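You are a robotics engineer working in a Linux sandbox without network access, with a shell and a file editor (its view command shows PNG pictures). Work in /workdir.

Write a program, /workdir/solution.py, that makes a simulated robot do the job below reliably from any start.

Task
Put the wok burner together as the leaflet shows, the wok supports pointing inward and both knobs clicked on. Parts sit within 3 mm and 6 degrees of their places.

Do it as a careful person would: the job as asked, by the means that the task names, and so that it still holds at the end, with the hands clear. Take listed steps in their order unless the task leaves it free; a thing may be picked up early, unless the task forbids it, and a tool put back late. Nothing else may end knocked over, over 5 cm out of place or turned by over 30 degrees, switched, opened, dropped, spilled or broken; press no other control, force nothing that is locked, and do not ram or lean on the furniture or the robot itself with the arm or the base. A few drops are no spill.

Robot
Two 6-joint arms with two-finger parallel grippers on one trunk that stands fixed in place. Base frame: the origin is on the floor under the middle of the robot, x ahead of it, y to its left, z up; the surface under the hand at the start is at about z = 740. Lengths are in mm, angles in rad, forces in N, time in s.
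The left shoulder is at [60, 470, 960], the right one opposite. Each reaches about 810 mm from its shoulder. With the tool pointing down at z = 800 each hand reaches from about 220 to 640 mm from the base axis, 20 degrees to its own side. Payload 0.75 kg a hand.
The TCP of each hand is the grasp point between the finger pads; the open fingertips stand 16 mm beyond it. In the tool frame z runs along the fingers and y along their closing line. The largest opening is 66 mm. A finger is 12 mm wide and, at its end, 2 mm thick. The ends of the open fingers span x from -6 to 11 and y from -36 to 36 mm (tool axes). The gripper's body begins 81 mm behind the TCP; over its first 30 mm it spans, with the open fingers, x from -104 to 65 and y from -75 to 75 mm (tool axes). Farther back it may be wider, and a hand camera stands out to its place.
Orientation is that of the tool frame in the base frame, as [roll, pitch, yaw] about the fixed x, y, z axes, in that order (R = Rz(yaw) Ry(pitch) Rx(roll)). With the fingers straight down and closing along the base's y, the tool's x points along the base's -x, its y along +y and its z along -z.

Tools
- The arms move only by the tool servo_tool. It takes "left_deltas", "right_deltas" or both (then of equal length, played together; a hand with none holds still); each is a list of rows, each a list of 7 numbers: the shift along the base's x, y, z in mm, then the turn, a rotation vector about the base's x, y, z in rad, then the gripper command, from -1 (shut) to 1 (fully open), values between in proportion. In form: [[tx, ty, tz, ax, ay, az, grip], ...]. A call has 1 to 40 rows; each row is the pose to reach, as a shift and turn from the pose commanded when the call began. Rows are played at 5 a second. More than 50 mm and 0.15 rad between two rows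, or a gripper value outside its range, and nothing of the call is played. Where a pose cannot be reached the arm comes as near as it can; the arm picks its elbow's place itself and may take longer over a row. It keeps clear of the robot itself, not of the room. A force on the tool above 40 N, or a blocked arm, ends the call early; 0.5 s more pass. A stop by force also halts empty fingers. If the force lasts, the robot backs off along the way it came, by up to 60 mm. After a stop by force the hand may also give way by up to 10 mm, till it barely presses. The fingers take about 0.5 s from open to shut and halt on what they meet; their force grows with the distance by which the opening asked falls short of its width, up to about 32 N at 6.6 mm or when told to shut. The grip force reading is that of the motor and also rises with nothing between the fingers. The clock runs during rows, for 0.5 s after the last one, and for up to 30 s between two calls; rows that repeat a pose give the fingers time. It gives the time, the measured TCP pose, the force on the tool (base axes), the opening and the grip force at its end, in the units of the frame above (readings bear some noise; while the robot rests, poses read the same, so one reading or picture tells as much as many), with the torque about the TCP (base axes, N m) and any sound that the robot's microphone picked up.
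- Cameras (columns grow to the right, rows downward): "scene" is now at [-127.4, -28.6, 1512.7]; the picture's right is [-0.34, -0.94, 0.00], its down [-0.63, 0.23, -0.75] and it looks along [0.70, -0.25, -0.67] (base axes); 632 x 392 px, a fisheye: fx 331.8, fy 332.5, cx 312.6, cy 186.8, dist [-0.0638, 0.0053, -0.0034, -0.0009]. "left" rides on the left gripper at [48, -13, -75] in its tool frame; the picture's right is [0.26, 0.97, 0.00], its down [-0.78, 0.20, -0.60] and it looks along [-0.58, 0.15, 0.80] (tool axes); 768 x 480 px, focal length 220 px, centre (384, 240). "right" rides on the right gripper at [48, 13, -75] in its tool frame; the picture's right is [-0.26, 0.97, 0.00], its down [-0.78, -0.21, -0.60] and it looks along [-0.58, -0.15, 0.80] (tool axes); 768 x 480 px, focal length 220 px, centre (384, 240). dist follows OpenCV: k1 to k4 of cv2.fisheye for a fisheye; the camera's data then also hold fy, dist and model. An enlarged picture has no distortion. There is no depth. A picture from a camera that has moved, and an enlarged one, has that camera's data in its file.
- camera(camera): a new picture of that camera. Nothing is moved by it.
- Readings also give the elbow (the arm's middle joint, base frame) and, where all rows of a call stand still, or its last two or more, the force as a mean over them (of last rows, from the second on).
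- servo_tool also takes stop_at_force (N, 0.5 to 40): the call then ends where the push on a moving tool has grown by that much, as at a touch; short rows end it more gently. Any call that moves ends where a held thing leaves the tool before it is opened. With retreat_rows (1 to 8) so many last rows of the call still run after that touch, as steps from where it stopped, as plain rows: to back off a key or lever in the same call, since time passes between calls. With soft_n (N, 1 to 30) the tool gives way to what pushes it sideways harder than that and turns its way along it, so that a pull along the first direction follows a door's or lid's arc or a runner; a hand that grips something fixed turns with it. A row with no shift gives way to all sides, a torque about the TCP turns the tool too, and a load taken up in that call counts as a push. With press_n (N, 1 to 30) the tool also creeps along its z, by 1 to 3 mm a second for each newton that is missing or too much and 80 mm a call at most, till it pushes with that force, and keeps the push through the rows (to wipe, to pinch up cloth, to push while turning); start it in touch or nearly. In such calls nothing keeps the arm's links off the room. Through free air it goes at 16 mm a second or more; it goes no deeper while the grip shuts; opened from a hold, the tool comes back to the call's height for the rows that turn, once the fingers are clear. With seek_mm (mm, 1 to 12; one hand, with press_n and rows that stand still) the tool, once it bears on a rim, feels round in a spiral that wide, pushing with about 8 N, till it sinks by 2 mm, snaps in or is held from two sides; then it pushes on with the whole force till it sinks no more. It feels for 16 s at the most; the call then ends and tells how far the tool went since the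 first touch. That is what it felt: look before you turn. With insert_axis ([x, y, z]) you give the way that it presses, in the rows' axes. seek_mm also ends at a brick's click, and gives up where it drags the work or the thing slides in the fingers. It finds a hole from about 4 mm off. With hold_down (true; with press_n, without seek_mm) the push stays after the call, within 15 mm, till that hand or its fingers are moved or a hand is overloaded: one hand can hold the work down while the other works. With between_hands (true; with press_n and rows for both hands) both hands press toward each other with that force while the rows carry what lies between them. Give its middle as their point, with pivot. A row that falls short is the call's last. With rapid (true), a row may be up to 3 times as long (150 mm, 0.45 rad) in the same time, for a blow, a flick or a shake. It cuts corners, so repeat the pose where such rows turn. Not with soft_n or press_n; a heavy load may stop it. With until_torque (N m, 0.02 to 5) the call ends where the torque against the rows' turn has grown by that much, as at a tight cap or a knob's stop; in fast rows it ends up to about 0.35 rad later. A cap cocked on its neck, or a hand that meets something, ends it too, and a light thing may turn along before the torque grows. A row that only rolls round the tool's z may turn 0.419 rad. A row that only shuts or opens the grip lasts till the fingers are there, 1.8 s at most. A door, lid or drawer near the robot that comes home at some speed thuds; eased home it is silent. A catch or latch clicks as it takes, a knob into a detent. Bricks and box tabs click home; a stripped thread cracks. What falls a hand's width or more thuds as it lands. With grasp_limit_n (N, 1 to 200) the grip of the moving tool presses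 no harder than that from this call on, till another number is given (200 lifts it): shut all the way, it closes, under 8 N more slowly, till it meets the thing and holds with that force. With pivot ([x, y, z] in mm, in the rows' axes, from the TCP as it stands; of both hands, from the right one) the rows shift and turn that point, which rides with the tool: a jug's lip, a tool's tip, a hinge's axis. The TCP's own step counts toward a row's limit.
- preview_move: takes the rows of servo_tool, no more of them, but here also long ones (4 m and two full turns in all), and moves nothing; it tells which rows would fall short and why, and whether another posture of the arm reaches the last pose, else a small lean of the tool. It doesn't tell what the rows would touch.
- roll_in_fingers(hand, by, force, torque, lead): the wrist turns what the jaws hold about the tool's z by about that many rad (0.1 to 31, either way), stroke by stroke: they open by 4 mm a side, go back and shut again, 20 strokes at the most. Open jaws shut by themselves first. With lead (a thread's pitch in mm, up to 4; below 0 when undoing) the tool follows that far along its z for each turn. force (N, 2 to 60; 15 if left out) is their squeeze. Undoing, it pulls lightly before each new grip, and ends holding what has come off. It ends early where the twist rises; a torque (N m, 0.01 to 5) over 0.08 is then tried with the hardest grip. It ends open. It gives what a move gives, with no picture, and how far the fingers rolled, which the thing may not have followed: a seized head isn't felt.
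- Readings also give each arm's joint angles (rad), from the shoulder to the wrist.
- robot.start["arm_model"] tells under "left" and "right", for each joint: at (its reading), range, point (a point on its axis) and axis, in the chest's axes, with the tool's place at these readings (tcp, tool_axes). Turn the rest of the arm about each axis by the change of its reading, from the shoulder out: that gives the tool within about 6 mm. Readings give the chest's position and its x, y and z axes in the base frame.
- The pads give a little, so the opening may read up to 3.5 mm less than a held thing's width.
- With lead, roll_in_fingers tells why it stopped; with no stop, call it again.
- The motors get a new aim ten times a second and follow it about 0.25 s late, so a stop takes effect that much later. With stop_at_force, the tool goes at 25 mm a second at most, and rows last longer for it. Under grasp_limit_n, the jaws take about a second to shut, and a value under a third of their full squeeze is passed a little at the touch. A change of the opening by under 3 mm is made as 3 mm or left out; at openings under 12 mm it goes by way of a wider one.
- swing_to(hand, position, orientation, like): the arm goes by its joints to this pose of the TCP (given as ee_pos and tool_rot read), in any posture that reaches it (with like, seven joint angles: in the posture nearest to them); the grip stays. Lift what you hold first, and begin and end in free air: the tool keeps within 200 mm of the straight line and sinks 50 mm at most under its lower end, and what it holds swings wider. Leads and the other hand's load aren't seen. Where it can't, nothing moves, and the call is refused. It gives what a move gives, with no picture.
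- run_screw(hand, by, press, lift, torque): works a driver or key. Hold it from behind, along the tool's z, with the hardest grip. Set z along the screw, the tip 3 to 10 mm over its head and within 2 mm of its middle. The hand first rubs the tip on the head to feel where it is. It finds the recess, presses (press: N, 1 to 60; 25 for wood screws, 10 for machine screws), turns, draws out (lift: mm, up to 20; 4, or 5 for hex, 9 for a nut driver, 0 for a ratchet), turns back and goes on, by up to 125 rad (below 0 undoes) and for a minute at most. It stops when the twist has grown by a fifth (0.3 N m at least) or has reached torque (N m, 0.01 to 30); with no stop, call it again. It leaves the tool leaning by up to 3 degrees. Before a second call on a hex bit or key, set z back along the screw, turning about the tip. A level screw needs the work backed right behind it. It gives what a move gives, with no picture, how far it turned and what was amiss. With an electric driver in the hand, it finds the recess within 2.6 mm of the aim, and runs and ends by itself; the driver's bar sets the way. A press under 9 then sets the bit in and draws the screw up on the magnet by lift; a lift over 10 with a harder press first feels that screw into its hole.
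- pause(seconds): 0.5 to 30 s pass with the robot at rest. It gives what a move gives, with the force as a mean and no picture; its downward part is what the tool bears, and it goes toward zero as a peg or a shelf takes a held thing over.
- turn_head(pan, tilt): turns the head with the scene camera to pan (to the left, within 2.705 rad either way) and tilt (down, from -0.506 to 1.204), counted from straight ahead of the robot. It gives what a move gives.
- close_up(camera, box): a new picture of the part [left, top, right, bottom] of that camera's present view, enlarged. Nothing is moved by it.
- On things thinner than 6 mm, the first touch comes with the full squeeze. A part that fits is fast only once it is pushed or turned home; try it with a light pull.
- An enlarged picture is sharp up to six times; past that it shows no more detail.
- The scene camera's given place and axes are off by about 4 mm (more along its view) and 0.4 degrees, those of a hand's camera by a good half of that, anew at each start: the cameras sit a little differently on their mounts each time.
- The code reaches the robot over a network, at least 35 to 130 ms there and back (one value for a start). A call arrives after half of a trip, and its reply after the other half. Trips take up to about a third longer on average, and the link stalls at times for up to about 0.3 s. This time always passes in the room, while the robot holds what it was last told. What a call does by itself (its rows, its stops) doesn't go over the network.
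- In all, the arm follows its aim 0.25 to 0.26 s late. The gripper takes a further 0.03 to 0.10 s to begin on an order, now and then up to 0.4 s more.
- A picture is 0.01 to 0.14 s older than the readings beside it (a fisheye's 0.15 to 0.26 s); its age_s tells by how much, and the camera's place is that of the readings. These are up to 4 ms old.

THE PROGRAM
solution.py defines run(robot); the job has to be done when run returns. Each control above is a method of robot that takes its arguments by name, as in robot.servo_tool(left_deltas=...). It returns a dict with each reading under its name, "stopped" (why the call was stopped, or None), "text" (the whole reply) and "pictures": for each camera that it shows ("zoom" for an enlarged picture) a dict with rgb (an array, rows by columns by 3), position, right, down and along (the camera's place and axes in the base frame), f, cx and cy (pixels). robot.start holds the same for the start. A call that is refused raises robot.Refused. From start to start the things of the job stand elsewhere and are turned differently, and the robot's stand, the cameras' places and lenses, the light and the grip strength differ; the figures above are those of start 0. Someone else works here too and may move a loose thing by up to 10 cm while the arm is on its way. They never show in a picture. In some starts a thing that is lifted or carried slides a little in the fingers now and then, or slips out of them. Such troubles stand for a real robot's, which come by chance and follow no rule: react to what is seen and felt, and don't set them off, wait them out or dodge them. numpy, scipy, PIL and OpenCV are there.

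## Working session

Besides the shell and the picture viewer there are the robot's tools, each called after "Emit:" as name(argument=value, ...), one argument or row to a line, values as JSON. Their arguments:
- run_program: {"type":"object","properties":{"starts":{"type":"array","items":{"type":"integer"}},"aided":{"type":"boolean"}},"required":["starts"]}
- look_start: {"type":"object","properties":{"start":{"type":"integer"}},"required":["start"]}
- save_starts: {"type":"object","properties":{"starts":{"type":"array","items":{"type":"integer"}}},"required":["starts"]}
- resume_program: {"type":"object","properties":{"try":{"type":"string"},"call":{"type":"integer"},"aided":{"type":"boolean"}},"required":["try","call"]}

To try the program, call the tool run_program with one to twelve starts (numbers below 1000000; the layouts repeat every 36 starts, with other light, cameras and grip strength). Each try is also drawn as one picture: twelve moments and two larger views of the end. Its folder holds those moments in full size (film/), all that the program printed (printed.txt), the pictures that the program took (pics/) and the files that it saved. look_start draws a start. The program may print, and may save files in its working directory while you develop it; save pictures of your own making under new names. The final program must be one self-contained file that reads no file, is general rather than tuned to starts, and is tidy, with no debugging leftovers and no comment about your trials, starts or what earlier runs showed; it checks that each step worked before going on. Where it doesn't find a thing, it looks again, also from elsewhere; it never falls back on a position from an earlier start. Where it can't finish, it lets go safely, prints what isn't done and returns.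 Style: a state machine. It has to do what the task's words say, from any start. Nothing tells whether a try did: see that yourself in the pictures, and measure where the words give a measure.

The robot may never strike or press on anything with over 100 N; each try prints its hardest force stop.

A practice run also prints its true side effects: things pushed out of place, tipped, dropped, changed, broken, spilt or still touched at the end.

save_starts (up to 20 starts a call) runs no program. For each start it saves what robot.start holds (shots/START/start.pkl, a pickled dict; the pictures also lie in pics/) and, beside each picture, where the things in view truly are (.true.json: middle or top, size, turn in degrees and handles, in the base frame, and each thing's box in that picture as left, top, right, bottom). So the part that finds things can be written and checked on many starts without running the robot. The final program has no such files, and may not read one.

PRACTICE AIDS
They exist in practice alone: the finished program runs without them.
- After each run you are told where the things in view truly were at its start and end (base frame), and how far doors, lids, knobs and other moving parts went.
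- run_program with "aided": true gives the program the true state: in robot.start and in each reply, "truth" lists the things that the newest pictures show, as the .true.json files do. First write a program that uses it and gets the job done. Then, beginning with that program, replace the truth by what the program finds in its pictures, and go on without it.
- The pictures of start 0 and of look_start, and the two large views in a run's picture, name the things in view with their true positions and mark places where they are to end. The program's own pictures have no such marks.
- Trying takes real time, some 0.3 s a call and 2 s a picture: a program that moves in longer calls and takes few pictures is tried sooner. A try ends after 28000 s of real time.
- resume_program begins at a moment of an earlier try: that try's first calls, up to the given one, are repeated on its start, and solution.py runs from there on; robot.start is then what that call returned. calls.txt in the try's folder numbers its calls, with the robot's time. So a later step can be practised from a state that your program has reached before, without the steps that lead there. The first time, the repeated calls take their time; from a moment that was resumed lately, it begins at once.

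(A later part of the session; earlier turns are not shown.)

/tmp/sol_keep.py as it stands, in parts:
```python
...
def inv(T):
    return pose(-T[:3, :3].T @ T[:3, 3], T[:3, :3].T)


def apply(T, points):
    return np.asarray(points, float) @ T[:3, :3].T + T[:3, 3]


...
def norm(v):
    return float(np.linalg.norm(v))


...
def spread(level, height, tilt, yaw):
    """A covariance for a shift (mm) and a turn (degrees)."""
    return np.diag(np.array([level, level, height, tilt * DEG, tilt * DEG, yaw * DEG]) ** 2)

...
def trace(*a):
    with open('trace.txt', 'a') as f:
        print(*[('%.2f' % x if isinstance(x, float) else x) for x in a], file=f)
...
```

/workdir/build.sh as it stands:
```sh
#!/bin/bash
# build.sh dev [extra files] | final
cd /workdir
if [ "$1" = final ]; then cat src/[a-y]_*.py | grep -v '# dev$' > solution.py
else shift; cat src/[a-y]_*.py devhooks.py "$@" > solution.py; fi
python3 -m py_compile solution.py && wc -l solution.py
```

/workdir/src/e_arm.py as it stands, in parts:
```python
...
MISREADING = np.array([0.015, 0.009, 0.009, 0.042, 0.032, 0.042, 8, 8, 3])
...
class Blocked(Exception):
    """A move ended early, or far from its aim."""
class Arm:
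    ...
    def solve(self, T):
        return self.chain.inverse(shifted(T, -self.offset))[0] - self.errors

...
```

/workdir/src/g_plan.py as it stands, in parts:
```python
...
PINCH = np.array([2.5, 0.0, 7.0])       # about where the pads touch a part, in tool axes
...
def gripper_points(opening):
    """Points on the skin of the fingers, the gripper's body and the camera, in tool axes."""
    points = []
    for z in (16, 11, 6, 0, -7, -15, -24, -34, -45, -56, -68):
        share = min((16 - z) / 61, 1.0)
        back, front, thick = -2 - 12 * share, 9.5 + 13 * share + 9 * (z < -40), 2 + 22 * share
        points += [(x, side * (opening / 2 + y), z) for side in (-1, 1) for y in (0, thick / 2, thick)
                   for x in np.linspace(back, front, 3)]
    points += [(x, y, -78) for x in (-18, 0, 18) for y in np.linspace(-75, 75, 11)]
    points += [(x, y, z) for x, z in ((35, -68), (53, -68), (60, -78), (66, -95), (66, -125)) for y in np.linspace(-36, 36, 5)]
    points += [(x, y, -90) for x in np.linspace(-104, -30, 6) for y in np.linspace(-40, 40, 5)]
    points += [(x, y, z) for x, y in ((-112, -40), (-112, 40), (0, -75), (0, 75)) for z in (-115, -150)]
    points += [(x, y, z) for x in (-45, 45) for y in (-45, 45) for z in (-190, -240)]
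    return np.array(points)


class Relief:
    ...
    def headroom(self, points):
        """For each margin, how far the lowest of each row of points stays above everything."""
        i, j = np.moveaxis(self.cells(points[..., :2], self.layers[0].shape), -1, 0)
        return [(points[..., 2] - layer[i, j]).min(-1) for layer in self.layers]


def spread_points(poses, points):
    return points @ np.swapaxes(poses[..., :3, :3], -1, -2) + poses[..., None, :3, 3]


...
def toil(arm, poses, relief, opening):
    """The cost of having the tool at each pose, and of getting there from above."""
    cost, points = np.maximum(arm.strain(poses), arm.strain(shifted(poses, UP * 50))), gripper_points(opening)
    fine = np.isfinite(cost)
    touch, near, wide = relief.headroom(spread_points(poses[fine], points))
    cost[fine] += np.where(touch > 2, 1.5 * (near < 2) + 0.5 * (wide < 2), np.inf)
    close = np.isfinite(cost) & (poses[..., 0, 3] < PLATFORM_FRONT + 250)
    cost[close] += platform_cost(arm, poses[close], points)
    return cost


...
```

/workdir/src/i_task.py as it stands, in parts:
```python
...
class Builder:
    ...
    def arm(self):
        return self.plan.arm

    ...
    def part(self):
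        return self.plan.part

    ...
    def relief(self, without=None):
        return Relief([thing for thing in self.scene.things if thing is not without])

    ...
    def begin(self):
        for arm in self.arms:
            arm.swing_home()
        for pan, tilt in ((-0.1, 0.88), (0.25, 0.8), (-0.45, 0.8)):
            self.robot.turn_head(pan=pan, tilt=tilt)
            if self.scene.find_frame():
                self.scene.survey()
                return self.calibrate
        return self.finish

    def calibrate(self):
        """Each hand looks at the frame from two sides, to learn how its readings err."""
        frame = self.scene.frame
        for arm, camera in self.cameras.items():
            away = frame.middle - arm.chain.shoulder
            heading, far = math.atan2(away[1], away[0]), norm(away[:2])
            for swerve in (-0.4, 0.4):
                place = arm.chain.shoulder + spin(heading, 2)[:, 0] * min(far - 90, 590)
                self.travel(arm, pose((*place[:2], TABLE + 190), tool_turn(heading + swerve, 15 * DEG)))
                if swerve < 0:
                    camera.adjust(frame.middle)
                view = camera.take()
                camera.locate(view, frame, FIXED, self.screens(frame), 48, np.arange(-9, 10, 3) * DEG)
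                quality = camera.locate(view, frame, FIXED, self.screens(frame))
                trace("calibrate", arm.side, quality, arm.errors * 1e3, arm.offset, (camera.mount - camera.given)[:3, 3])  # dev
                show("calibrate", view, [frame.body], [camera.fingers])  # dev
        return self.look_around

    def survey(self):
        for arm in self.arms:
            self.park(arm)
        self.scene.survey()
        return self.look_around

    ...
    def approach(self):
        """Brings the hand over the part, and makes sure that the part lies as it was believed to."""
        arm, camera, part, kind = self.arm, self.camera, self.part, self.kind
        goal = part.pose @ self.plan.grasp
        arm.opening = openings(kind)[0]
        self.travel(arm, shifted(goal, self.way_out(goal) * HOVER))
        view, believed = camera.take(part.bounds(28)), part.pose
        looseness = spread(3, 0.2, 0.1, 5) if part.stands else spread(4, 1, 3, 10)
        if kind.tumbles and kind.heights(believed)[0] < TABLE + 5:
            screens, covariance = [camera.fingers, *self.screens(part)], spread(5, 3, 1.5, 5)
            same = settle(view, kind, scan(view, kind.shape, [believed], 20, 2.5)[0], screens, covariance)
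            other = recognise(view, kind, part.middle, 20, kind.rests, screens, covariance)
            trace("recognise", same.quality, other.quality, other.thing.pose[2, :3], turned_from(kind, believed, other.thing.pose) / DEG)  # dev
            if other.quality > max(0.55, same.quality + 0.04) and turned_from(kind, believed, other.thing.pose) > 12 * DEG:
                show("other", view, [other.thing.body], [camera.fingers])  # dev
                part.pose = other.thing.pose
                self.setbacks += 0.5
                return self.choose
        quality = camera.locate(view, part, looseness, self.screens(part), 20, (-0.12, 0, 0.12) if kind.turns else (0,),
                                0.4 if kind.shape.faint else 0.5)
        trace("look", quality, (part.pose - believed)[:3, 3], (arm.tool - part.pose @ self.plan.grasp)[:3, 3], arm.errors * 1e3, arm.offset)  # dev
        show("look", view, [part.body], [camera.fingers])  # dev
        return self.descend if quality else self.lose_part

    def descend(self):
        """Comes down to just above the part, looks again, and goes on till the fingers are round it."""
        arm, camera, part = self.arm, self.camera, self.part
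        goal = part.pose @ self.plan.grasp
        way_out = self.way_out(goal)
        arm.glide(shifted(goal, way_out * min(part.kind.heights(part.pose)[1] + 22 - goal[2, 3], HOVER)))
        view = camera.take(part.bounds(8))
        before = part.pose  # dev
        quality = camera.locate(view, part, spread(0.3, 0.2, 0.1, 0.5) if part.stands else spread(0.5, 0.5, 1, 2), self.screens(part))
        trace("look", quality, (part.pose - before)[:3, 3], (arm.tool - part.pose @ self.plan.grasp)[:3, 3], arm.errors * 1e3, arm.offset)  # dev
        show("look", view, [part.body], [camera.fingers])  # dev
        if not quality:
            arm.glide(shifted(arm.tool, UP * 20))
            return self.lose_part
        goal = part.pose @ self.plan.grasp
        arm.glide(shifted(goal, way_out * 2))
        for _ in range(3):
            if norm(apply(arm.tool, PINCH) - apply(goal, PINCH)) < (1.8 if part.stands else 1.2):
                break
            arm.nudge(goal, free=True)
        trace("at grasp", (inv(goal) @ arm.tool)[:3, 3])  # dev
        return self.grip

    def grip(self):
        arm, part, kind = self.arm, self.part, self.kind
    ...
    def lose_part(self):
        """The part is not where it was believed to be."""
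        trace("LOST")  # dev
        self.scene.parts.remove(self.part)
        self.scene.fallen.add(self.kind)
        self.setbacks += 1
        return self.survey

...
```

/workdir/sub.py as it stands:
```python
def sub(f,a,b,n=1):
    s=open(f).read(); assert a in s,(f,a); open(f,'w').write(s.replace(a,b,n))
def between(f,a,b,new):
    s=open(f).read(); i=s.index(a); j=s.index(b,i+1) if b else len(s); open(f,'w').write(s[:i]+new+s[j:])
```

View /workdir/v/a.png

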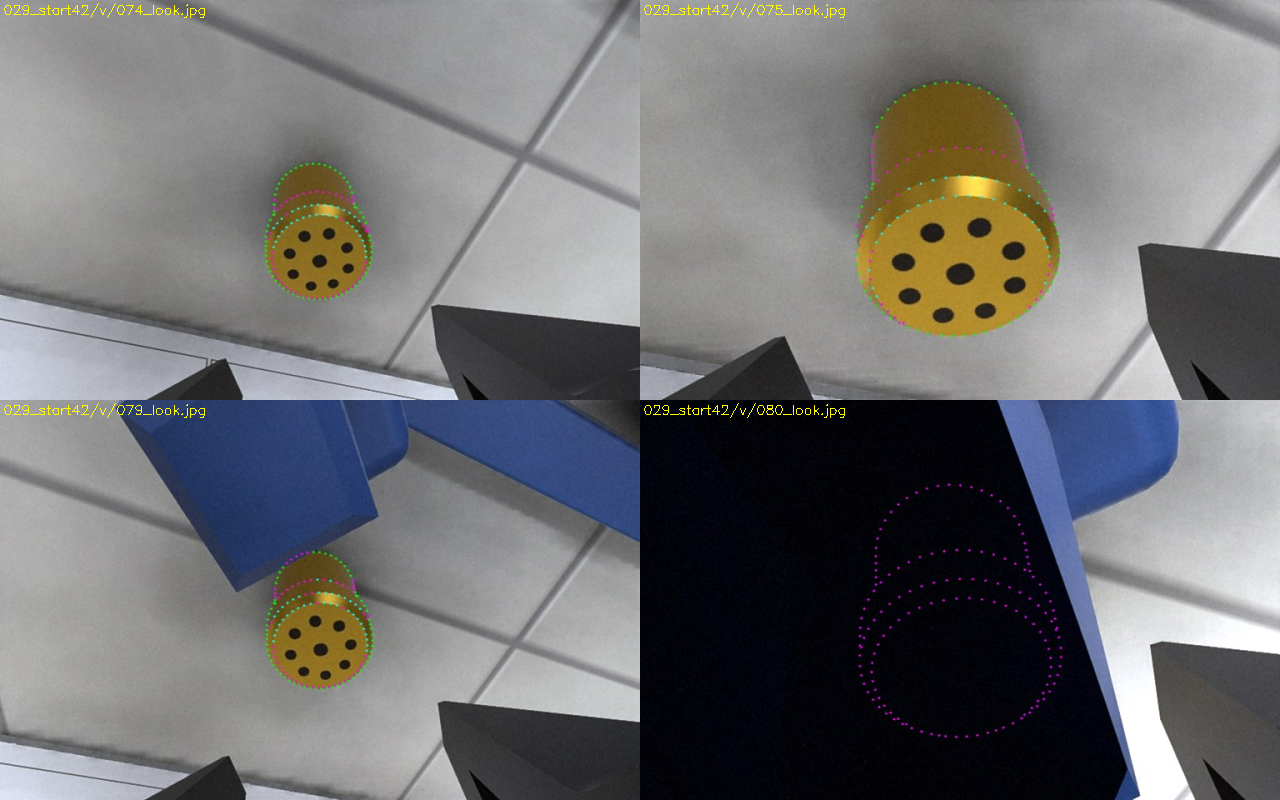

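```bash
cd /workdir && (for s in 0 1 2 3 4 5 6 7 8 9 10 11 12 13 14 15 16 17 18 19; do echo $s; done | xargs -P2 -n10 python3 t13.py | sort -n > /tmp/plan_old.txt) && cat > ed.py <<'E'
from sub import *
f='src/g_plan.py'
sub(f,'''    """Points on the skin of the fingers, the gripper's body and the camera, in tool axes."""''',
'''    """Points on the skin of the fingers, the gripper's body and the camera, and on its line of sight, in tool axes."""''')
sub(f,'''    points = []
    for z in (16,''','''    points = [(-0.55 * z, 0, z) for z in (-24, -34, -45, -56)]
    for z in (16,''')
sub(f,'''    touch, near, wide = relief.headroom(spread_points(poses[fine], points))
    cost[fine] +=''','''    body = points[:, 2] < -60             # it is given the wider margins
    touch, near, wide = relief.headroom(spread_points(poses[fine], points[~body]))
    touch, near, wide = np.minimum([touch, near, wide], np.array(relief.headroom(spread_points(poses[fine], points[body])))[[1, 2, 2]])
    cost[fine] +=''')
f='src/i_task.py'
sub(f,'''        trace("at grasp", (inv(goal) @ arm.tool)[:3, 3])  # dev
''','''        trace("at grasp", (inv(goal) @ arm.tool)[:3, 3])  # dev
        if norm(apply(arm.tool, PINCH) - apply(goal, PINCH)) > 6:
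            raise Blocked("not round the part")
''')
sub(f,'''        self.scene.parts.remove(self.part)
        self.scene.fallen.add(self.kind)
''','''        if self.setbacks >= 1:
            self.arm.shunned.append(self.arm.solve(self.part.pose @ self.plan.grasp))
        self.scene.parts.remove(self.part)
        self.scene.fallen.add(self.kind)
''')
sub(f,'''        self.scene.survey()
        return self.look_around

    def look_around''','''        self.scene.survey()
        return self.calibrate if 4 <= self.setbacks < 6 else self.look_around

    def look_around''')
sub(f,'''            heading, far = math.atan2(away[1], away[0]), norm(away[:2])
''','''            heading, far = math.atan2(away[1], away[0]), norm(away[:2])
            arm.doubt = np.diag(MISREADING ** 2)
''')
sub(f,"looseness = spread(3, 0.2, 0.1, 5) if part.stands","looseness = spread(3.5, 0.2, 0.1, 5) if part.stands")
E
python3 ed.py; time (for s in 0 1 2 3 4 5 6 7 8 9 10 11 12 13 14 15 16 17 18 19; do echo $s; done | xargs -P2 -n10 python3 t13.py | sort -n > /tmp/plan_new.txt); diff /tmp/plan_old.txt /tmp/plan_new.txt | sed -E 's/\([0-9]+s\)//g' | cut -c1-260; echo; sed -E 's/\([0-9]+s\)//g' /tmp/plan_new.txt | cut -c1-200
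```

```text
1,4c1,4
< 0 [456. -95.] 16 head/l10:3.9@332,133m1.32>316,45 supp/l25:5.5@681,249m1.74>316,5
< 1 [ 406. -145.] 16 ring/l10:2.0@478,110m1.64>298,75 supp/l5:4.1@395,265m1.10>286,55
< 2 [ 406. -145.] 15 supp/l10:4.0@576,256m1.54>346,35 supp/l5:4.5@328,340m0.88>266,55 knob/l5:2.6@259,194m0.94>286,55
< 3 [506. -45.] 16 head/l10:4.6@412,225m1.30>326,55 supp/l55:7.4@378,362m1.19
---
> 0 [456. -95.] 16 head/l10:3.9@332,133m1.32>316,45 supp/l25:5.5@681,249m1.74>316,5
> 1 [ 406. -145.] 16 ring/l10:2.0@478,110m1.64>298,75 supp/l5:4.1@395,265m1.10>286,55
> 2 [ 406. -145.] 15 supp/l10:4.0@576,256m1.54>346,35 supp/l5:4.5@328,340m0.88>266,55 knob/l5:2.6@259,194m0.94>286,55
> 3 [506. -45.] 16 head/l10:4.6@412,225m1.30>326,55 supp/l55:7.4@378,362m1.19
6,8c6,8
< 5 [406. -95.] 16 head/l5:3.8@279,147m1.21>266,45 supp/l5:4.2@503,290m1.35>286,45
< 6 [456. -95.] 16 supp/l5:4.4@295,315m0.84>296,65
< 7 [456. -95.] 16 head/l5:3.8@331,190m1.21>276,5 cap/r45:5.0@760,-344m1.74 supp/l30:6.6@674,214m1.73>336,85
---
> 5 [406. -95.] 16 head/l5:3.8@279,147m1.21>266,45 supp/l5:4.2@503,290m1.35>286,45
> 6 [456. -95.] 16 cap/r20:4.8@621,-143m1.65 supp/l5:4.4@295,315m0.84>296,65
> 7 [456. -95.] 16 head/l5:3.8@331,190m1.21>276,5 cap/r45:5.0@760,-344m1.74 supp/l30:6.6@674,214m1.73>336,85
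11,12c11,12
< 10 [456. -95.] 15 head/l10:3.9@355,107m1.43>316,45 supp/l10:4.2@511,288m1.34>276,-55
< 11 [506. -45.] 16 head/l10:4.6@441,148m1.54>326,55 supp/l55:6.9@459,413m1.41
---
> 10 [456. -95.] 15 head/l10:3.9@355,107m1.43>316,45 supp/l10:4.2@511,288m1.34>276,-55
> 11 [506. -45.] 16 head/l10:4.6@441,148m1.54>326,55 supp/l55:6.9@459,413m1.41
14c14
< 13 [556. -95.] 16 head/l10:4.9@480,120m1.70>376,25 ring/l35:16.2@649,122m1.80>488,105 ring/r60:11.8@488,105m1.85>488,-355 supp/l5:4.0@443,333m1.15>376,25 supp/r45:15.4@736,-532m1.74>416,-235 supp/r50:8.0@416,-235m1.25
---
> 13 [556. -95.] 16 head/l10:4.9@480,120m1.70>376,25 ring/l35:16.2@649,122m1.80>488,105 ring/r60:11.8@488,105m1.85>488,-355 supp/l5:4.0@443,333m1.15>376,25 supp/r45:15.4@736,-532m1.74>416,-235 supp/r50:8.0@416,-235m1.25
16,19c16,19
< 15 [ 456. -145.] 16 ring/l10:2.0@537,92m1.72>308,55 supp/l5:4.2@307,297m0.90>316,55 supp/l35:5.7@685,218m1.74>376,35
< 16 [506. -95.] 16 head/l10:3.9@394,150m1.42>326,5 ring/l10:2.3@578,155m1.73>358,105 supp/l40:8.3@748,299m1.79>366,25
< 17 [ 406. -145.] 16 ring/l10:2.0@474,108m1.62>298,75 supp/l5:4.3@453,324m1.19>306,55 knob/l10:2.7@260,320m0.76>286,55
< 18 [ 406. -145.] 16 head/l5:3.8@302,129m1.30>266,15 ring/l10:2.0@504,65m1.73>298,75 supp/l5:4.2@458,339m1.18>306,55 knob/l10:2.7@260,283m0.82>286,55
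---
> 15 [ 456. -145.] 16 ring/l10:2.0@537,92m1.72>308,55 supp/l5:4.2@307,297m0.90>316,55 supp/l35:5.7@685,218m1.74>376,35
> 16 [506. -95.] 16 head/l10:3.9@394,150m1.42>326,5 ring/l10:2.3@578,155m1.73>358,105 supp/l40:8.3@748,299m1.79>366,25
> 17 [ 406. -145.] 16 ring/l10:2.0@474,108m1.62>298,75 supp/l5:4.3@453,324m1.19>306,55 knob/l10:2.7@260,320m0.76>286,55
> 18 [ 406. -145.] 16 head/l5:3.8@302,129m1.30>266,15 ring/l10:2.0@504,65m1.73>298,75 supp/l5:4.2@458,339m1.18>306,55 knob/l10:2.7@260,283m0.82>286,55

0 [456. -95.] 16 head/l10:3.9@332,133m1.32>316,45 supp/l25:5.5@681,249m1.74>316,5
1 [ 406. -145.] 16 ring/l10:2.0@478,110m1.64>298,75 supp/l5:4.1@395,265m1.10>286,55
2 [ 406. -145.] 15 supp/l10:4.0@576,256m1.54>346,35 supp/l5:4.5@328,340m0.88>266,55 knob/l5:2.6@259,194m0.94>286,55
3 [506. -45.] 16 head/l10:4.6@412,225m1.30>326,55 supp/l55:7.4@378,362m1.19
4 [406. -45.] 16 
5 [406. -95.] 16 head/l5:3.8@279,147m1.21>266,45 supp/l5:4.2@503,290m1.35>286,45
6 [456. -95.] 16 cap/r20:4.8@621,-143m1.65 supp/l5:4.4@295,315m0.84>296,65
7 [456. -95.] 16 head/l5:3.8@331,190m1.21>276,5 cap/r45:5.0@760,-344m1.74 supp/l30:6.6@674,214m1.73>336,85
8 [456.   5.] 15 
9 [506.   5.] 16 supp/r40:5.4@497,-412m1.12
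10 [456. -95.] 15 head/l10:3.9@355,107m1.43>316,45 supp/l10:4.2@511,288m1.34>276,-55
11 [506. -45.] 16 head/l10:4.6@441,148m1.54>326,55 supp/l55:6.9@459,413m1.41
12 [456.   5.] 16 supp/l50:6.0@731,398m1.74
13 [556. -95.] 16 head/l10:4.9@480,120m1.70>376,25 ring/l35:16.2@649,122m1.80>488,105 ring/r60:11.8@488,105m1.85>488,-355 supp/l5:4.0@443,333m1.15>376,25 supp/r45:15.4@736,-532m1.74>416,-235 supp/r50:
14 [406. -45.] 16 
15 [ 456. -145.] 16 ring/l10:2.0@537,92m1.72>308,55 supp/l5:4.2@307,297m0.90>316,55 supp/l35:5.7@685,218m1.74>376,35
16 [506. -95.] 16 head/l10:3.9@394,150m1.42>326,5 ring/l10:2.3@578,155m1.73>358,105 supp/l40:8.3@748,299m1.79>366,25
17 [ 406. -145.] 16 ring/l10:2.0@474,108m1.62>298,75 supp/l5:4.3@453,324m1.19>306,55 knob/l10:2.7@260,320m0.76>286,55
18 [ 406. -145.] 16 head/l5:3.8@302,129m1.30>266,15 ring/l10:2.0@504,65m1.73>298,75 supp/l5:4.2@458,339m1.18>306,55 knob/l10:2.7@260,283m0.82>286,55
19 [406. -45.] 16 
real	2m44.311s
user	5m6.714s
sys	0m4.283s
```

```bash
cd /workdir && ./build.sh dev
```

```text
2194 solution.py
```

Emit:
run_program(
  starts=[36,42,50,51,52,53,54,55],
)

```text
start 36: the program ran to its end; ended at 778 s after 556 calls; force stops 0; side effects: none; picture: runs/030_start36/film.png
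truly, at the start (base frame, mm): enamel drip pan middle [580.0, -329.0, 749.0], turned -90.0 degrees; burner head middle [332.0, 133.0, 767.0], turned 15.0 degrees; small flame cap middle [426.0, -544.0, 752.0], turned -106.0 degrees; small flame cap middle [303.0, -437.0, 752.0], turned 82.0 degrees; small flame cap middle [429.0, -325.0, 752.0], turned 56.0 degrees; small flame cap middle [345.0, -287.0, 752.0], turned 47.0 degrees; small flame cap middle [285.0, 10.0, 752.0], turned 23.0 degrees; small flame cap middle [582.0, -549.0, 752.0], turned -107.0 degrees; large flame cap middle [302.0, -364.0, 752.0], turned -17.0 degrees; wind ring middle [512.0, 157.0, 770.0], turned 174.0 degrees; wok support middle [483.0, -468.0, 757.0], turned 119.0 degrees; wok support middle [713.0, -383.0, 757.0], turned -79.0 degrees; wok support middle [700.0, 264.0, 757.0], turned -141.0 degrees; wok support middle [393.0, 357.0, 757.0], turned 103.0 degrees; red valve knob middle [358.0, 268.0, 751.0], turned -78.0 degrees; black valve knob middle [302.0, 342.0, 751.0], turned -90.0 degrees
truly, at the end (base frame, mm): enamel drip pan middle [457.0, -95.0, 773.0], turned -72.0 degrees; burner head middle [456.0, -95.0, 794.0], turned -30.0 degrees; small flame cap middle [496.0, -71.0, 818.0], turned 28.0 degrees; small flame cap middle [417.0, -118.0, 818.0], turned 122.0 degrees; small flame cap middle [416.0, -72.0, 818.0], turned 50.0 degrees; small flame cap middle [456.0, -140.0, 818.0], turned 71.0 degrees; small flame cap middle [496.0, -117.0, 818.0], turned -28.0 degrees; small flame cap middle [457.0, -49.0, 818.0], turned -21.0 degrees; large flame cap middle [456.0, -94.0, 818.0], turned -81.0 degrees; wind ring middle [456.0, -95.0, 794.0], turned 100.0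 degrees; wok support middle [529.0, -22.0, 827.0], turned 45.0 degrees; wok support middle [530.0, -167.0, 827.0], turned -46.0 degrees; wok support middle [383.0, -167.0, 827.0], turned -135.0 degrees; wok support middle [383.0, -23.0, 827.0], turned 135.0 degrees; red valve knob middle [332.0, -61.0, 782.0], turned -137.0 degrees; black valve knob middle [332.0, -129.0, 782.0], turned 142.0 degrees

start 42: the program ran to its end; ended at 754 s after 517 calls; force stops 0; side effects: none; picture: runs/030_start42/film.png
truly, at the start (base frame, mm): enamel drip pan middle [537.0, -312.0, 749.0], turned -169.0 degrees; burner head middle [322.0, 97.0, 767.0], turned -83.0 degrees; small flame cap middle [379.0, -319.0, 752.0], turned 99.0 degrees; small flame cap middle [509.0, -467.0, 752.0], turned -130.0 degrees; small flame cap middle [502.0, -567.0, 752.0], turned 12.0 degrees; small flame cap middle [305.0, -428.0, 752.0], turned 110.0 degrees; small flame cap middle [621.0, -143.0, 752.0], turned 2.0 degrees; small flame cap middle [336.0, -251.0, 752.0], turned -132.0 degrees; large flame cap middle [368.0, -381.0, 752.0], turned 14.0 degrees; wind ring middle [556.0, 118.0, 770.0], turned -91.0 degrees; wok support middle [717.0, -549.0, 757.0], turned 105.0 degrees; wok support middle [600.0, -502.0, 757.0], turned 10.0 degrees; wok support middle [651.0, 309.0, 757.0], turned 173.0 degrees; wok support middle [282.0, 294.0, 757.0], turned 58.0 degrees; red valve knob middle [430.0, 131.0, 751.0], turned -64.0 degrees; black valve knob middle [387.0, 297.0, 751.0], turned 170.0 degrees
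truly, at the end (base frame, mm): enamel drip pan middle [457.0, -95.0, 773.0], turned -160.0 degrees; burner head middle [456.0, -95.0, 794.0], turned -30.0 degrees; small flame cap middle [496.0, -72.0, 818.0], turned 30.0 degrees; small flame cap middle [416.0, -73.0, 819.0], turned -13.0 degrees; small flame cap middle [496.0, -118.0, 818.0], turned -180.0 degrees; small flame cap middle [457.0, -141.0, 818.0], turned 154.0 degrees; small flame cap middle [416.0, -118.0, 819.0], turned 114.0 degrees; small flame cap middle [456.0, -49.0, 818.0], turned 154.0 degrees; large flame cap middle [456.0, -95.0, 818.0], turned 24.0 degrees; wind ring middle [456.0, -96.0, 794.0], turned -62.0 degrees; wok support middle [384.0, -168.0, 827.0], turned -135.0 degrees; wok support middle [529.0, -22.0, 827.0], turned 45.0 degrees; wok support middle [384.0, -22.0, 827.0], turned 135.0 degrees; wok support middle [529.0, -168.0, 827.0], turned -45.0 degrees; red valve knob middle [332.0, -61.0, 782.0], turned -64.0 degrees; black valve knob middle [332.0, -129.0, 782.0], turned 56.0 degrees

start 50: the program ran to its end; ended at 1117 s after 828 calls; force stops 1, the hardest at 40 N; side effects: burner black knob is still touched; picture: runs/030_start50/film.png
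truly, at the start (base frame, mm): enamel drip pan middle [347.0, -259.0, 749.0], turned -99.0 degrees; burner head middle [314.0, 213.0, 767.0], turned -82.0 degrees; small flame cap middle [233.0, -111.0, 752.0], turned 168.0 degrees; small flame cap middle [232.0, -512.0, 752.0], turned 66.0 degrees; small flame cap middle [223.0, -181.0, 752.0], turned -80.0 degrees; small flame cap middle [451.0, -510.0, 752.0], turned -158.0 degrees; small flame cap middle [242.0, -454.0, 752.0], turned -64.0 degrees; large flame cap middle [340.0, -515.0, 752.0], turned -121.0 degrees; wind ring middle [501.0, 231.0, 770.0], turned -4.0 degrees; wok support middle [549.0, -421.0, 757.0], turned -20.0 degrees; wok support middle [261.0, -404.0, 757.0], turned -179.0 degrees; wok support middle [499.0, 395.0, 757.0], turned -66.0 degrees; wok support middle [258.0, 324.0, 757.0], turned -17.0 degrees; red valve knob middle [346.0, 321.0, 751.0], turned -20.0 degrees; black valve knob middle [321.0, 390.0, 751.0], turned -104.0 degrees; burner frame middle [390.0, -45.0, 785.0], turned -90.0 degrees
truly, at the end (base frame, mm): enamel drip pan middle [406.0, -44.0, 773.0], turned -112.0 degrees; burner head middle [406.0, -45.0, 794.0], turned -28.0 degrees; small flame cap middle [366.0, -24.0, 818.0], turned 177.0 degrees; small flame cap middle [405.0, 0.0, 818.0], turned 54.0 degrees; small flame cap middle [407.0, -92.0, 818.0], turned 179.0 degrees; small flame cap middle [446.0, -67.0, 818.0], turned -147.0 degrees; small flame cap middle [445.0, -22.0, 818.0], turned -32.0 degrees; small flame cap middle [366.0, -70.0, 818.0], turned 130.0 degrees; large flame cap middle [405.0, -46.0, 818.0], turned 10.0 degrees; wind ring middle [408.0, -46.0, 794.0], turned -53.0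 degrees; wok support middle [334.0, -117.0, 827.0], turned -135.0 degrees; wok support middle [479.0, -118.0, 827.0], turned -45.0 degrees; wok support middle [335.0, 29.0, 827.0], turned 140.0 degrees; wok support middle [480.0, 28.0, 827.0], turned 46.0 degrees; red valve knob middle [282.0, -11.0, 782.0], turned 104.0 degrees; black valve knob middle [256.0, 474.0, 1030.0], turned -84.0 degrees
truly, parts that move: lid side flap turns from 101 (shut) to 0 (open) degrees: -0 at the start, -0 to -0 on the way, -0 at the end
not done: 1 x black knob

start 51: the program ran to its end; ended at 815 s after 570 calls; force stops 0; side effects: none; picture: runs/030_start51/film.png
truly, at the start (base frame, mm): enamel drip pan middle [545.0, -384.0, 749.0], turned 110.0 degrees; burner head middle [337.0, 85.0, 767.0], turned 154.0 degrees; small flame cap middle [381.0, -328.0, 752.0], turned -180.0 degrees; small flame cap middle [364.0, -416.0, 752.0], turned 99.0 degrees; small flame cap middle [317.0, -296.0, 752.0], turned 156.0 degrees; small flame cap middle [285.0, -190.0, 752.0], turned -106.0 degrees; small flame cap middle [402.0, -477.0, 752.0], turned 54.0 degrees; small flame cap middle [457.0, -548.0, 752.0], turned 88.0 degrees; large flame cap middle [334.0, -614.0, 752.0], turned -148.0 degrees; wind ring middle [537.0, 92.0, 770.0], turned -82.0 degrees; wok support middle [595.0, -579.0, 757.0], turned 39.0 degrees; wok support middle [512.0, -559.0, 757.0], turned -81.0 degrees; wok support middle [326.0, 313.0, 757.0], turned -140.0 degrees; wok support middle [702.0, 200.0, 757.0], turned 133.0 degrees; red valve knob middle [320.0, 206.0, 751.0], turned -65.0 degrees; black valve knob middle [489.0, 252.0, 751.0], turned -8.0 degrees
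truly, at the end (base frame, mm): enamel drip pan middle [457.0, -145.0, 773.0], turned 147.0 degrees; burner head middle [456.0, -145.0, 794.0], turned 91.0 degrees; small flame cap middle [495.0, -122.0, 818.0], turned 132.0 degrees; small flame cap middle [496.0, -168.0, 818.0], turned -162.0 degrees; small flame cap middle [456.0, -192.0, 818.0], turned 173.0 degrees; small flame cap middle [455.0, -100.0, 818.0], turned -79.0 degrees; small flame cap middle [417.0, -170.0, 818.0], turned 87.0 degrees; small flame cap middle [416.0, -123.0, 818.0], turned 111.0 degrees; large flame cap middle [456.0, -146.0, 818.0], turned -78.0 degrees; wind ring middle [455.0, -145.0, 794.0], turned -136.0 degrees; wok support middle [529.0, -72.0, 827.0], turned 45.0 degrees; wok support middle [384.0, -72.0, 827.0], turned 136.0 degrees; wok support middle [529.0, -218.0, 827.0], turned -45.0 degrees; wok support middle [384.0, -218.0, 827.0], turned -135.0 degrees; red valve knob middle [332.0, -111.0, 782.0], turned -139.0 degrees; black valve knob middle [332.0, -179.0, 782.0], turned -139.0 degrees

start 52: the program ran to its end; ended at 798 s after 589 calls; force stops 0; side effects: none; picture: runs/030_start52/film.png
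truly, at the start (base frame, mm): enamel drip pan middle [567.0, -321.0, 749.0], turned -90.0 degrees; burner head middle [394.0, 150.0, 767.0], turned -87.0 degrees; small flame cap middle [708.0, -254.0, 752.0], turned -91.0 degrees; small flame cap middle [414.0, -263.0, 752.0], turned -51.0 degrees; small flame cap middle [422.0, -375.0, 752.0], turned -113.0 degrees; small flame cap middle [369.0, -483.0, 752.0], turned 56.0 degrees; small flame cap middle [352.0, -273.0, 752.0], turned 111.0 degrees; small flame cap middle [677.0, -314.0, 752.0], turned -105.0 degrees; large flame cap middle [543.0, -583.0, 752.0], turned -35.0 degrees; wind ring middle [578.0, 155.0, 770.0], turned -105.0 degrees; wok support middle [461.0, -533.0, 757.0], turned 35.0 degrees; wok support middle [740.0, -449.0, 757.0], turned 119.0 degrees; wok support middle [728.0, 314.0, 757.0], turned -37.0 degrees; wok support middle [484.0, 391.0, 757.0], turned -94.0 degrees; red valve knob middle [411.0, 350.0, 751.0], turned 142.0 degrees; black valve knob middle [583.0, 325.0, 751.0], turned -123.0 degrees
truly, at the end (base frame, mm): enamel drip pan middle [507.0, -95.0, 773.0], turned -55.0 degrees; burner head middle [506.0, -96.0, 794.0], turned -151.0 degrees; small flame cap middle [466.0, -118.0, 818.0], turned -107.0 degrees; small flame cap middle [545.0, -119.0, 818.0], turned -144.0 degrees; small flame cap middle [506.0, -50.0, 818.0], turned -164.0 degrees; small flame cap middle [506.0, -142.0, 818.0], turned 112.0 degrees; small flame cap middle [466.0, -72.0, 818.0], turned -15.0 degrees; small flame cap middle [546.0, -74.0, 818.0], turned -82.0 degrees; large flame cap middle [506.0, -96.0, 818.0], turned 84.0 degrees; wind ring middle [506.0, -95.0, 794.0],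 turned -126.0 degrees; wok support middle [579.0, -22.0, 827.0], turned 45.0 degrees; wok support middle [434.0, -168.0, 827.0], turned -135.0 degrees; wok support middle [578.0, -168.0, 827.0], turned -45.0 degrees; wok support middle [434.0, -23.0, 827.0], turned 135.0 degrees; red valve knob middle [382.0, -61.0, 782.0], turned -156.0 degrees; black valve knob middle [382.0, -129.0, 782.0], turned -117.0 degrees

start 53: the program ran to its end; ended at 841 s after 598 calls; force stops 0; side effects: none; picture: runs/030_start53/film.png
truly, at the start (base frame, mm): enamel drip pan middle [483.0, -382.0, 749.0], turned -90.0 degrees; burner head middle [280.0, 92.0, 767.0], turned -94.0 degrees; small flame cap middle [291.0, -4.0, 752.0], turned -87.0 degrees; small flame cap middle [356.0, -618.0, 752.0], turned -124.0 degrees; small flame cap middle [351.0, -551.0, 752.0], turned -69.0 degrees; small flame cap middle [432.0, -495.0, 752.0], turned 56.0 degrees; small flame cap middle [501.0, -538.0, 752.0], turned 106.0 degrees; small flame cap middle [355.0, -317.0, 752.0], turned -69.0 degrees; wind ring middle [474.0, 108.0, 770.0], turned 90.0 degrees; wok support middle [232.0, -503.0, 757.0], turned 128.0 degrees; wok support middle [334.0, -414.0, 757.0], turned -90.0 degrees; wok support middle [666.0, 267.0, 757.0], turned 137.0 degrees; wok support middle [477.0, 321.0, 757.0], turned 173.0 degrees; red valve knob middle [278.0, 230.0, 751.0], turned 139.0 degrees; black valve knob middle [260.0, 320.0, 751.0], turned 36.0 degrees; burner frame middle [390.0, -145.0, 785.0], turned -90.0 degrees
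truly, at the end (base frame, mm): enamel drip pan middle [406.0, -145.0, 773.0], turned -40.0 degrees; burner head middle [406.0, -145.0, 794.0], turned -90.0 degrees; small flame cap middle [367.0, -168.0, 818.0], turned -29.0 degrees; small flame cap middle [406.0, -100.0, 818.0], turned -76.0 degrees; small flame cap middle [446.0, -123.0, 818.0], turned -16.0 degrees; small flame cap middle [446.0, -168.0, 818.0], turned 75.0 degrees; small flame cap middle [367.0, -122.0, 818.0], turned 160.0 degrees; small flame cap middle [406.0, -191.0, 818.0], turned 51.0 degrees; large flame cap middle [407.0, -145.0, 818.0], turned 58.0 degrees; wind ring middle [406.0, -144.0, 794.0], turned 59.0 degrees; wok support middle [333.0, -218.0, 827.0], turned -134.0 degrees; wok support middle [479.0, -72.0, 827.0], turned 45.0 degrees; wok support middle [334.0, -73.0, 827.0], turned 135.0 degrees; wok support middle [479.0, -218.0, 827.0], turned -45.0 degrees; red valve knob middle [282.0, -111.0, 782.0], turned -91.0 degrees; black valve knob middle [282.0, -179.0, 782.0], turned -39.0 degrees

start 54: the program ran to its end; ended at 876 s after 636 calls; force stops 0; side effects: none; picture: runs/030_start54/film.png
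truly, at the start (base frame, mm): enamel drip pan middle [501.0, -368.0, 749.0], turned -87.0 degrees; burner head middle [302.0, 129.0, 767.0], turned -159.0 degrees; small flame cap middle [280.0, -298.0, 752.0], turned -50.0 degrees; small flame cap middle [262.0, -447.0, 752.0], turned -175.0 degrees; small flame cap middle [276.0, -539.0, 752.0], turned 157.0 degrees; small flame cap middle [230.0, -507.0, 752.0], turned -180.0 degrees; small flame cap middle [577.0, -104.0, 752.0], turned 45.0 degrees; small flame cap middle [334.0, -492.0, 752.0], turned -18.0 degrees; large flame cap middle [422.0, -594.0, 752.0], turned 71.0 degrees; wind ring middle [504.0, 65.0, 770.0], turned -89.0 degrees; wok support middle [254.0, -625.0, 757.0], turned 63.0 degrees; wok support middle [632.0, -496.0, 757.0], turned -156.0 degrees; wok support middle [606.0, 218.0, 757.0], turned 84.0 degrees; wok support middle [440.0, 322.0, 757.0], turned 41.0 degrees; red valve knob middle [319.0, 232.0, 751.0], turned 74.0 degrees; black valve knob middle [260.0, 283.0, 751.0], turned -65.0 degrees
truly, at the end (base frame, mm): enamel drip pan middle [406.0, -144.0, 773.0], turned -47.0 degrees; burner head middle [406.0, -145.0, 794.0], turned 149.0 degrees; small flame cap middle [405.0, -190.0, 818.0], turned -51.0 degrees; small flame cap middle [406.0, -99.0, 818.0], turned -130.0 degrees; small flame cap middle [366.0, -167.0, 818.0], turned -139.0 degrees; small flame cap middle [446.0, -122.0, 818.0], turned -78.0 degrees; small flame cap middle [445.0, -168.0, 818.0], turned 16.0 degrees; small flame cap middle [367.0, -121.0, 818.0], turned 6.0 degrees; large flame cap middle [405.0, -144.0, 818.0], turned 116.0 degrees; wind ring middle [407.0, -144.0, 794.0], turned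 -129.0 degrees; wok support middle [334.0, -218.0, 827.0], turned -135.0 degrees; wok support middle [479.0, -72.0, 827.0], turned 45.0 degrees; wok support middle [333.0, -72.0, 827.0], turned 135.0 degrees; wok support middle [479.0, -218.0, 827.0], turned -45.0 degrees; red valve knob middle [282.0, -111.0, 782.0], turned -157.0 degrees; black valve knob middle [282.0, -179.0, 782.0], turned -130.0 degrees

start 55: the program ran to its end; ended at 849 s after 621 calls; force stops 0; side effects: none; picture: runs/030_start55/film.png
truly, at the start (base frame, mm): enamel drip pan middle [491.0, -255.0, 749.0], turned -89.0 degrees; burner head middle [300.0, 176.0, 767.0], turned 16.0 degrees; small flame cap middle [219.0, -383.0, 752.0], turned 170.0 degrees; small flame cap middle [356.0, -250.0, 752.0], turned 100.0 degrees; small flame cap middle [565.0, -396.0, 752.0], turned 68.0 degrees; small flame cap middle [218.0, 45.0, 752.0], turned -16.0 degrees; small flame cap middle [554.0, -23.0, 752.0], turned -136.0 degrees; small flame cap middle [443.0, -372.0, 752.0], turned 168.0 degrees; large flame cap middle [243.0, -209.0, 752.0], turned 149.0 degrees; wind ring middle [491.0, 192.0, 770.0], turned -99.0 degrees; wok support middle [326.0, -401.0, 757.0], turned 177.0 degrees; wok support middle [385.0, -498.0, 757.0], turned 115.0 degrees; wok support middle [568.0, 349.0, 757.0], turned -50.0 degrees; wok support middle [375.0, 403.0, 757.0], turned -111.0 degrees; red valve knob middle [306.0, 398.0, 751.0], turned 40.0 degrees; black valve knob middle [279.0, 325.0, 751.0], turned -63.0 degrees
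truly, at the end (base frame, mm): enamel drip pan middle [407.0, -45.0, 773.0], turned -57.0 degrees; burner head middle [406.0, -46.0, 794.0], turned 89.0 degrees; small flame cap middle [406.0, -92.0, 818.0], turned -90.0 degrees; small flame cap middle [407.0, 0.0, 818.0], turned -169.0 degrees; small flame cap middle [446.0, -69.0, 818.0], turned 173.0 degrees; small flame cap middle [367.0, -22.0, 818.0], turned -128.0 degrees; small flame cap middle [366.0, -68.0, 818.0], turned 169.0 degrees; small flame cap middle [446.0, -23.0, 818.0], turned -93.0 degrees; large flame cap middle [406.0, -45.0, 818.0], turned 49.0 degrees; wind ring middle [406.0, -46.0, 794.0], turned -109.0 degrees; wok support middle [334.0, -118.0, 827.0], turned -135.0 degrees; wok support middle [479.0, -118.0, 827.0], turned -45.0 degrees; wok support middle [334.0, 28.0, 827.0], turned 135.0 degrees; wok support middle [479.0, 28.0, 827.0], turned 46.0 degrees; red valve knob middle [282.0, -11.0, 782.0], turned 28.0 degrees; black valve knob middle [282.0, -79.0, 782.0], turned -178.0 degrees
```

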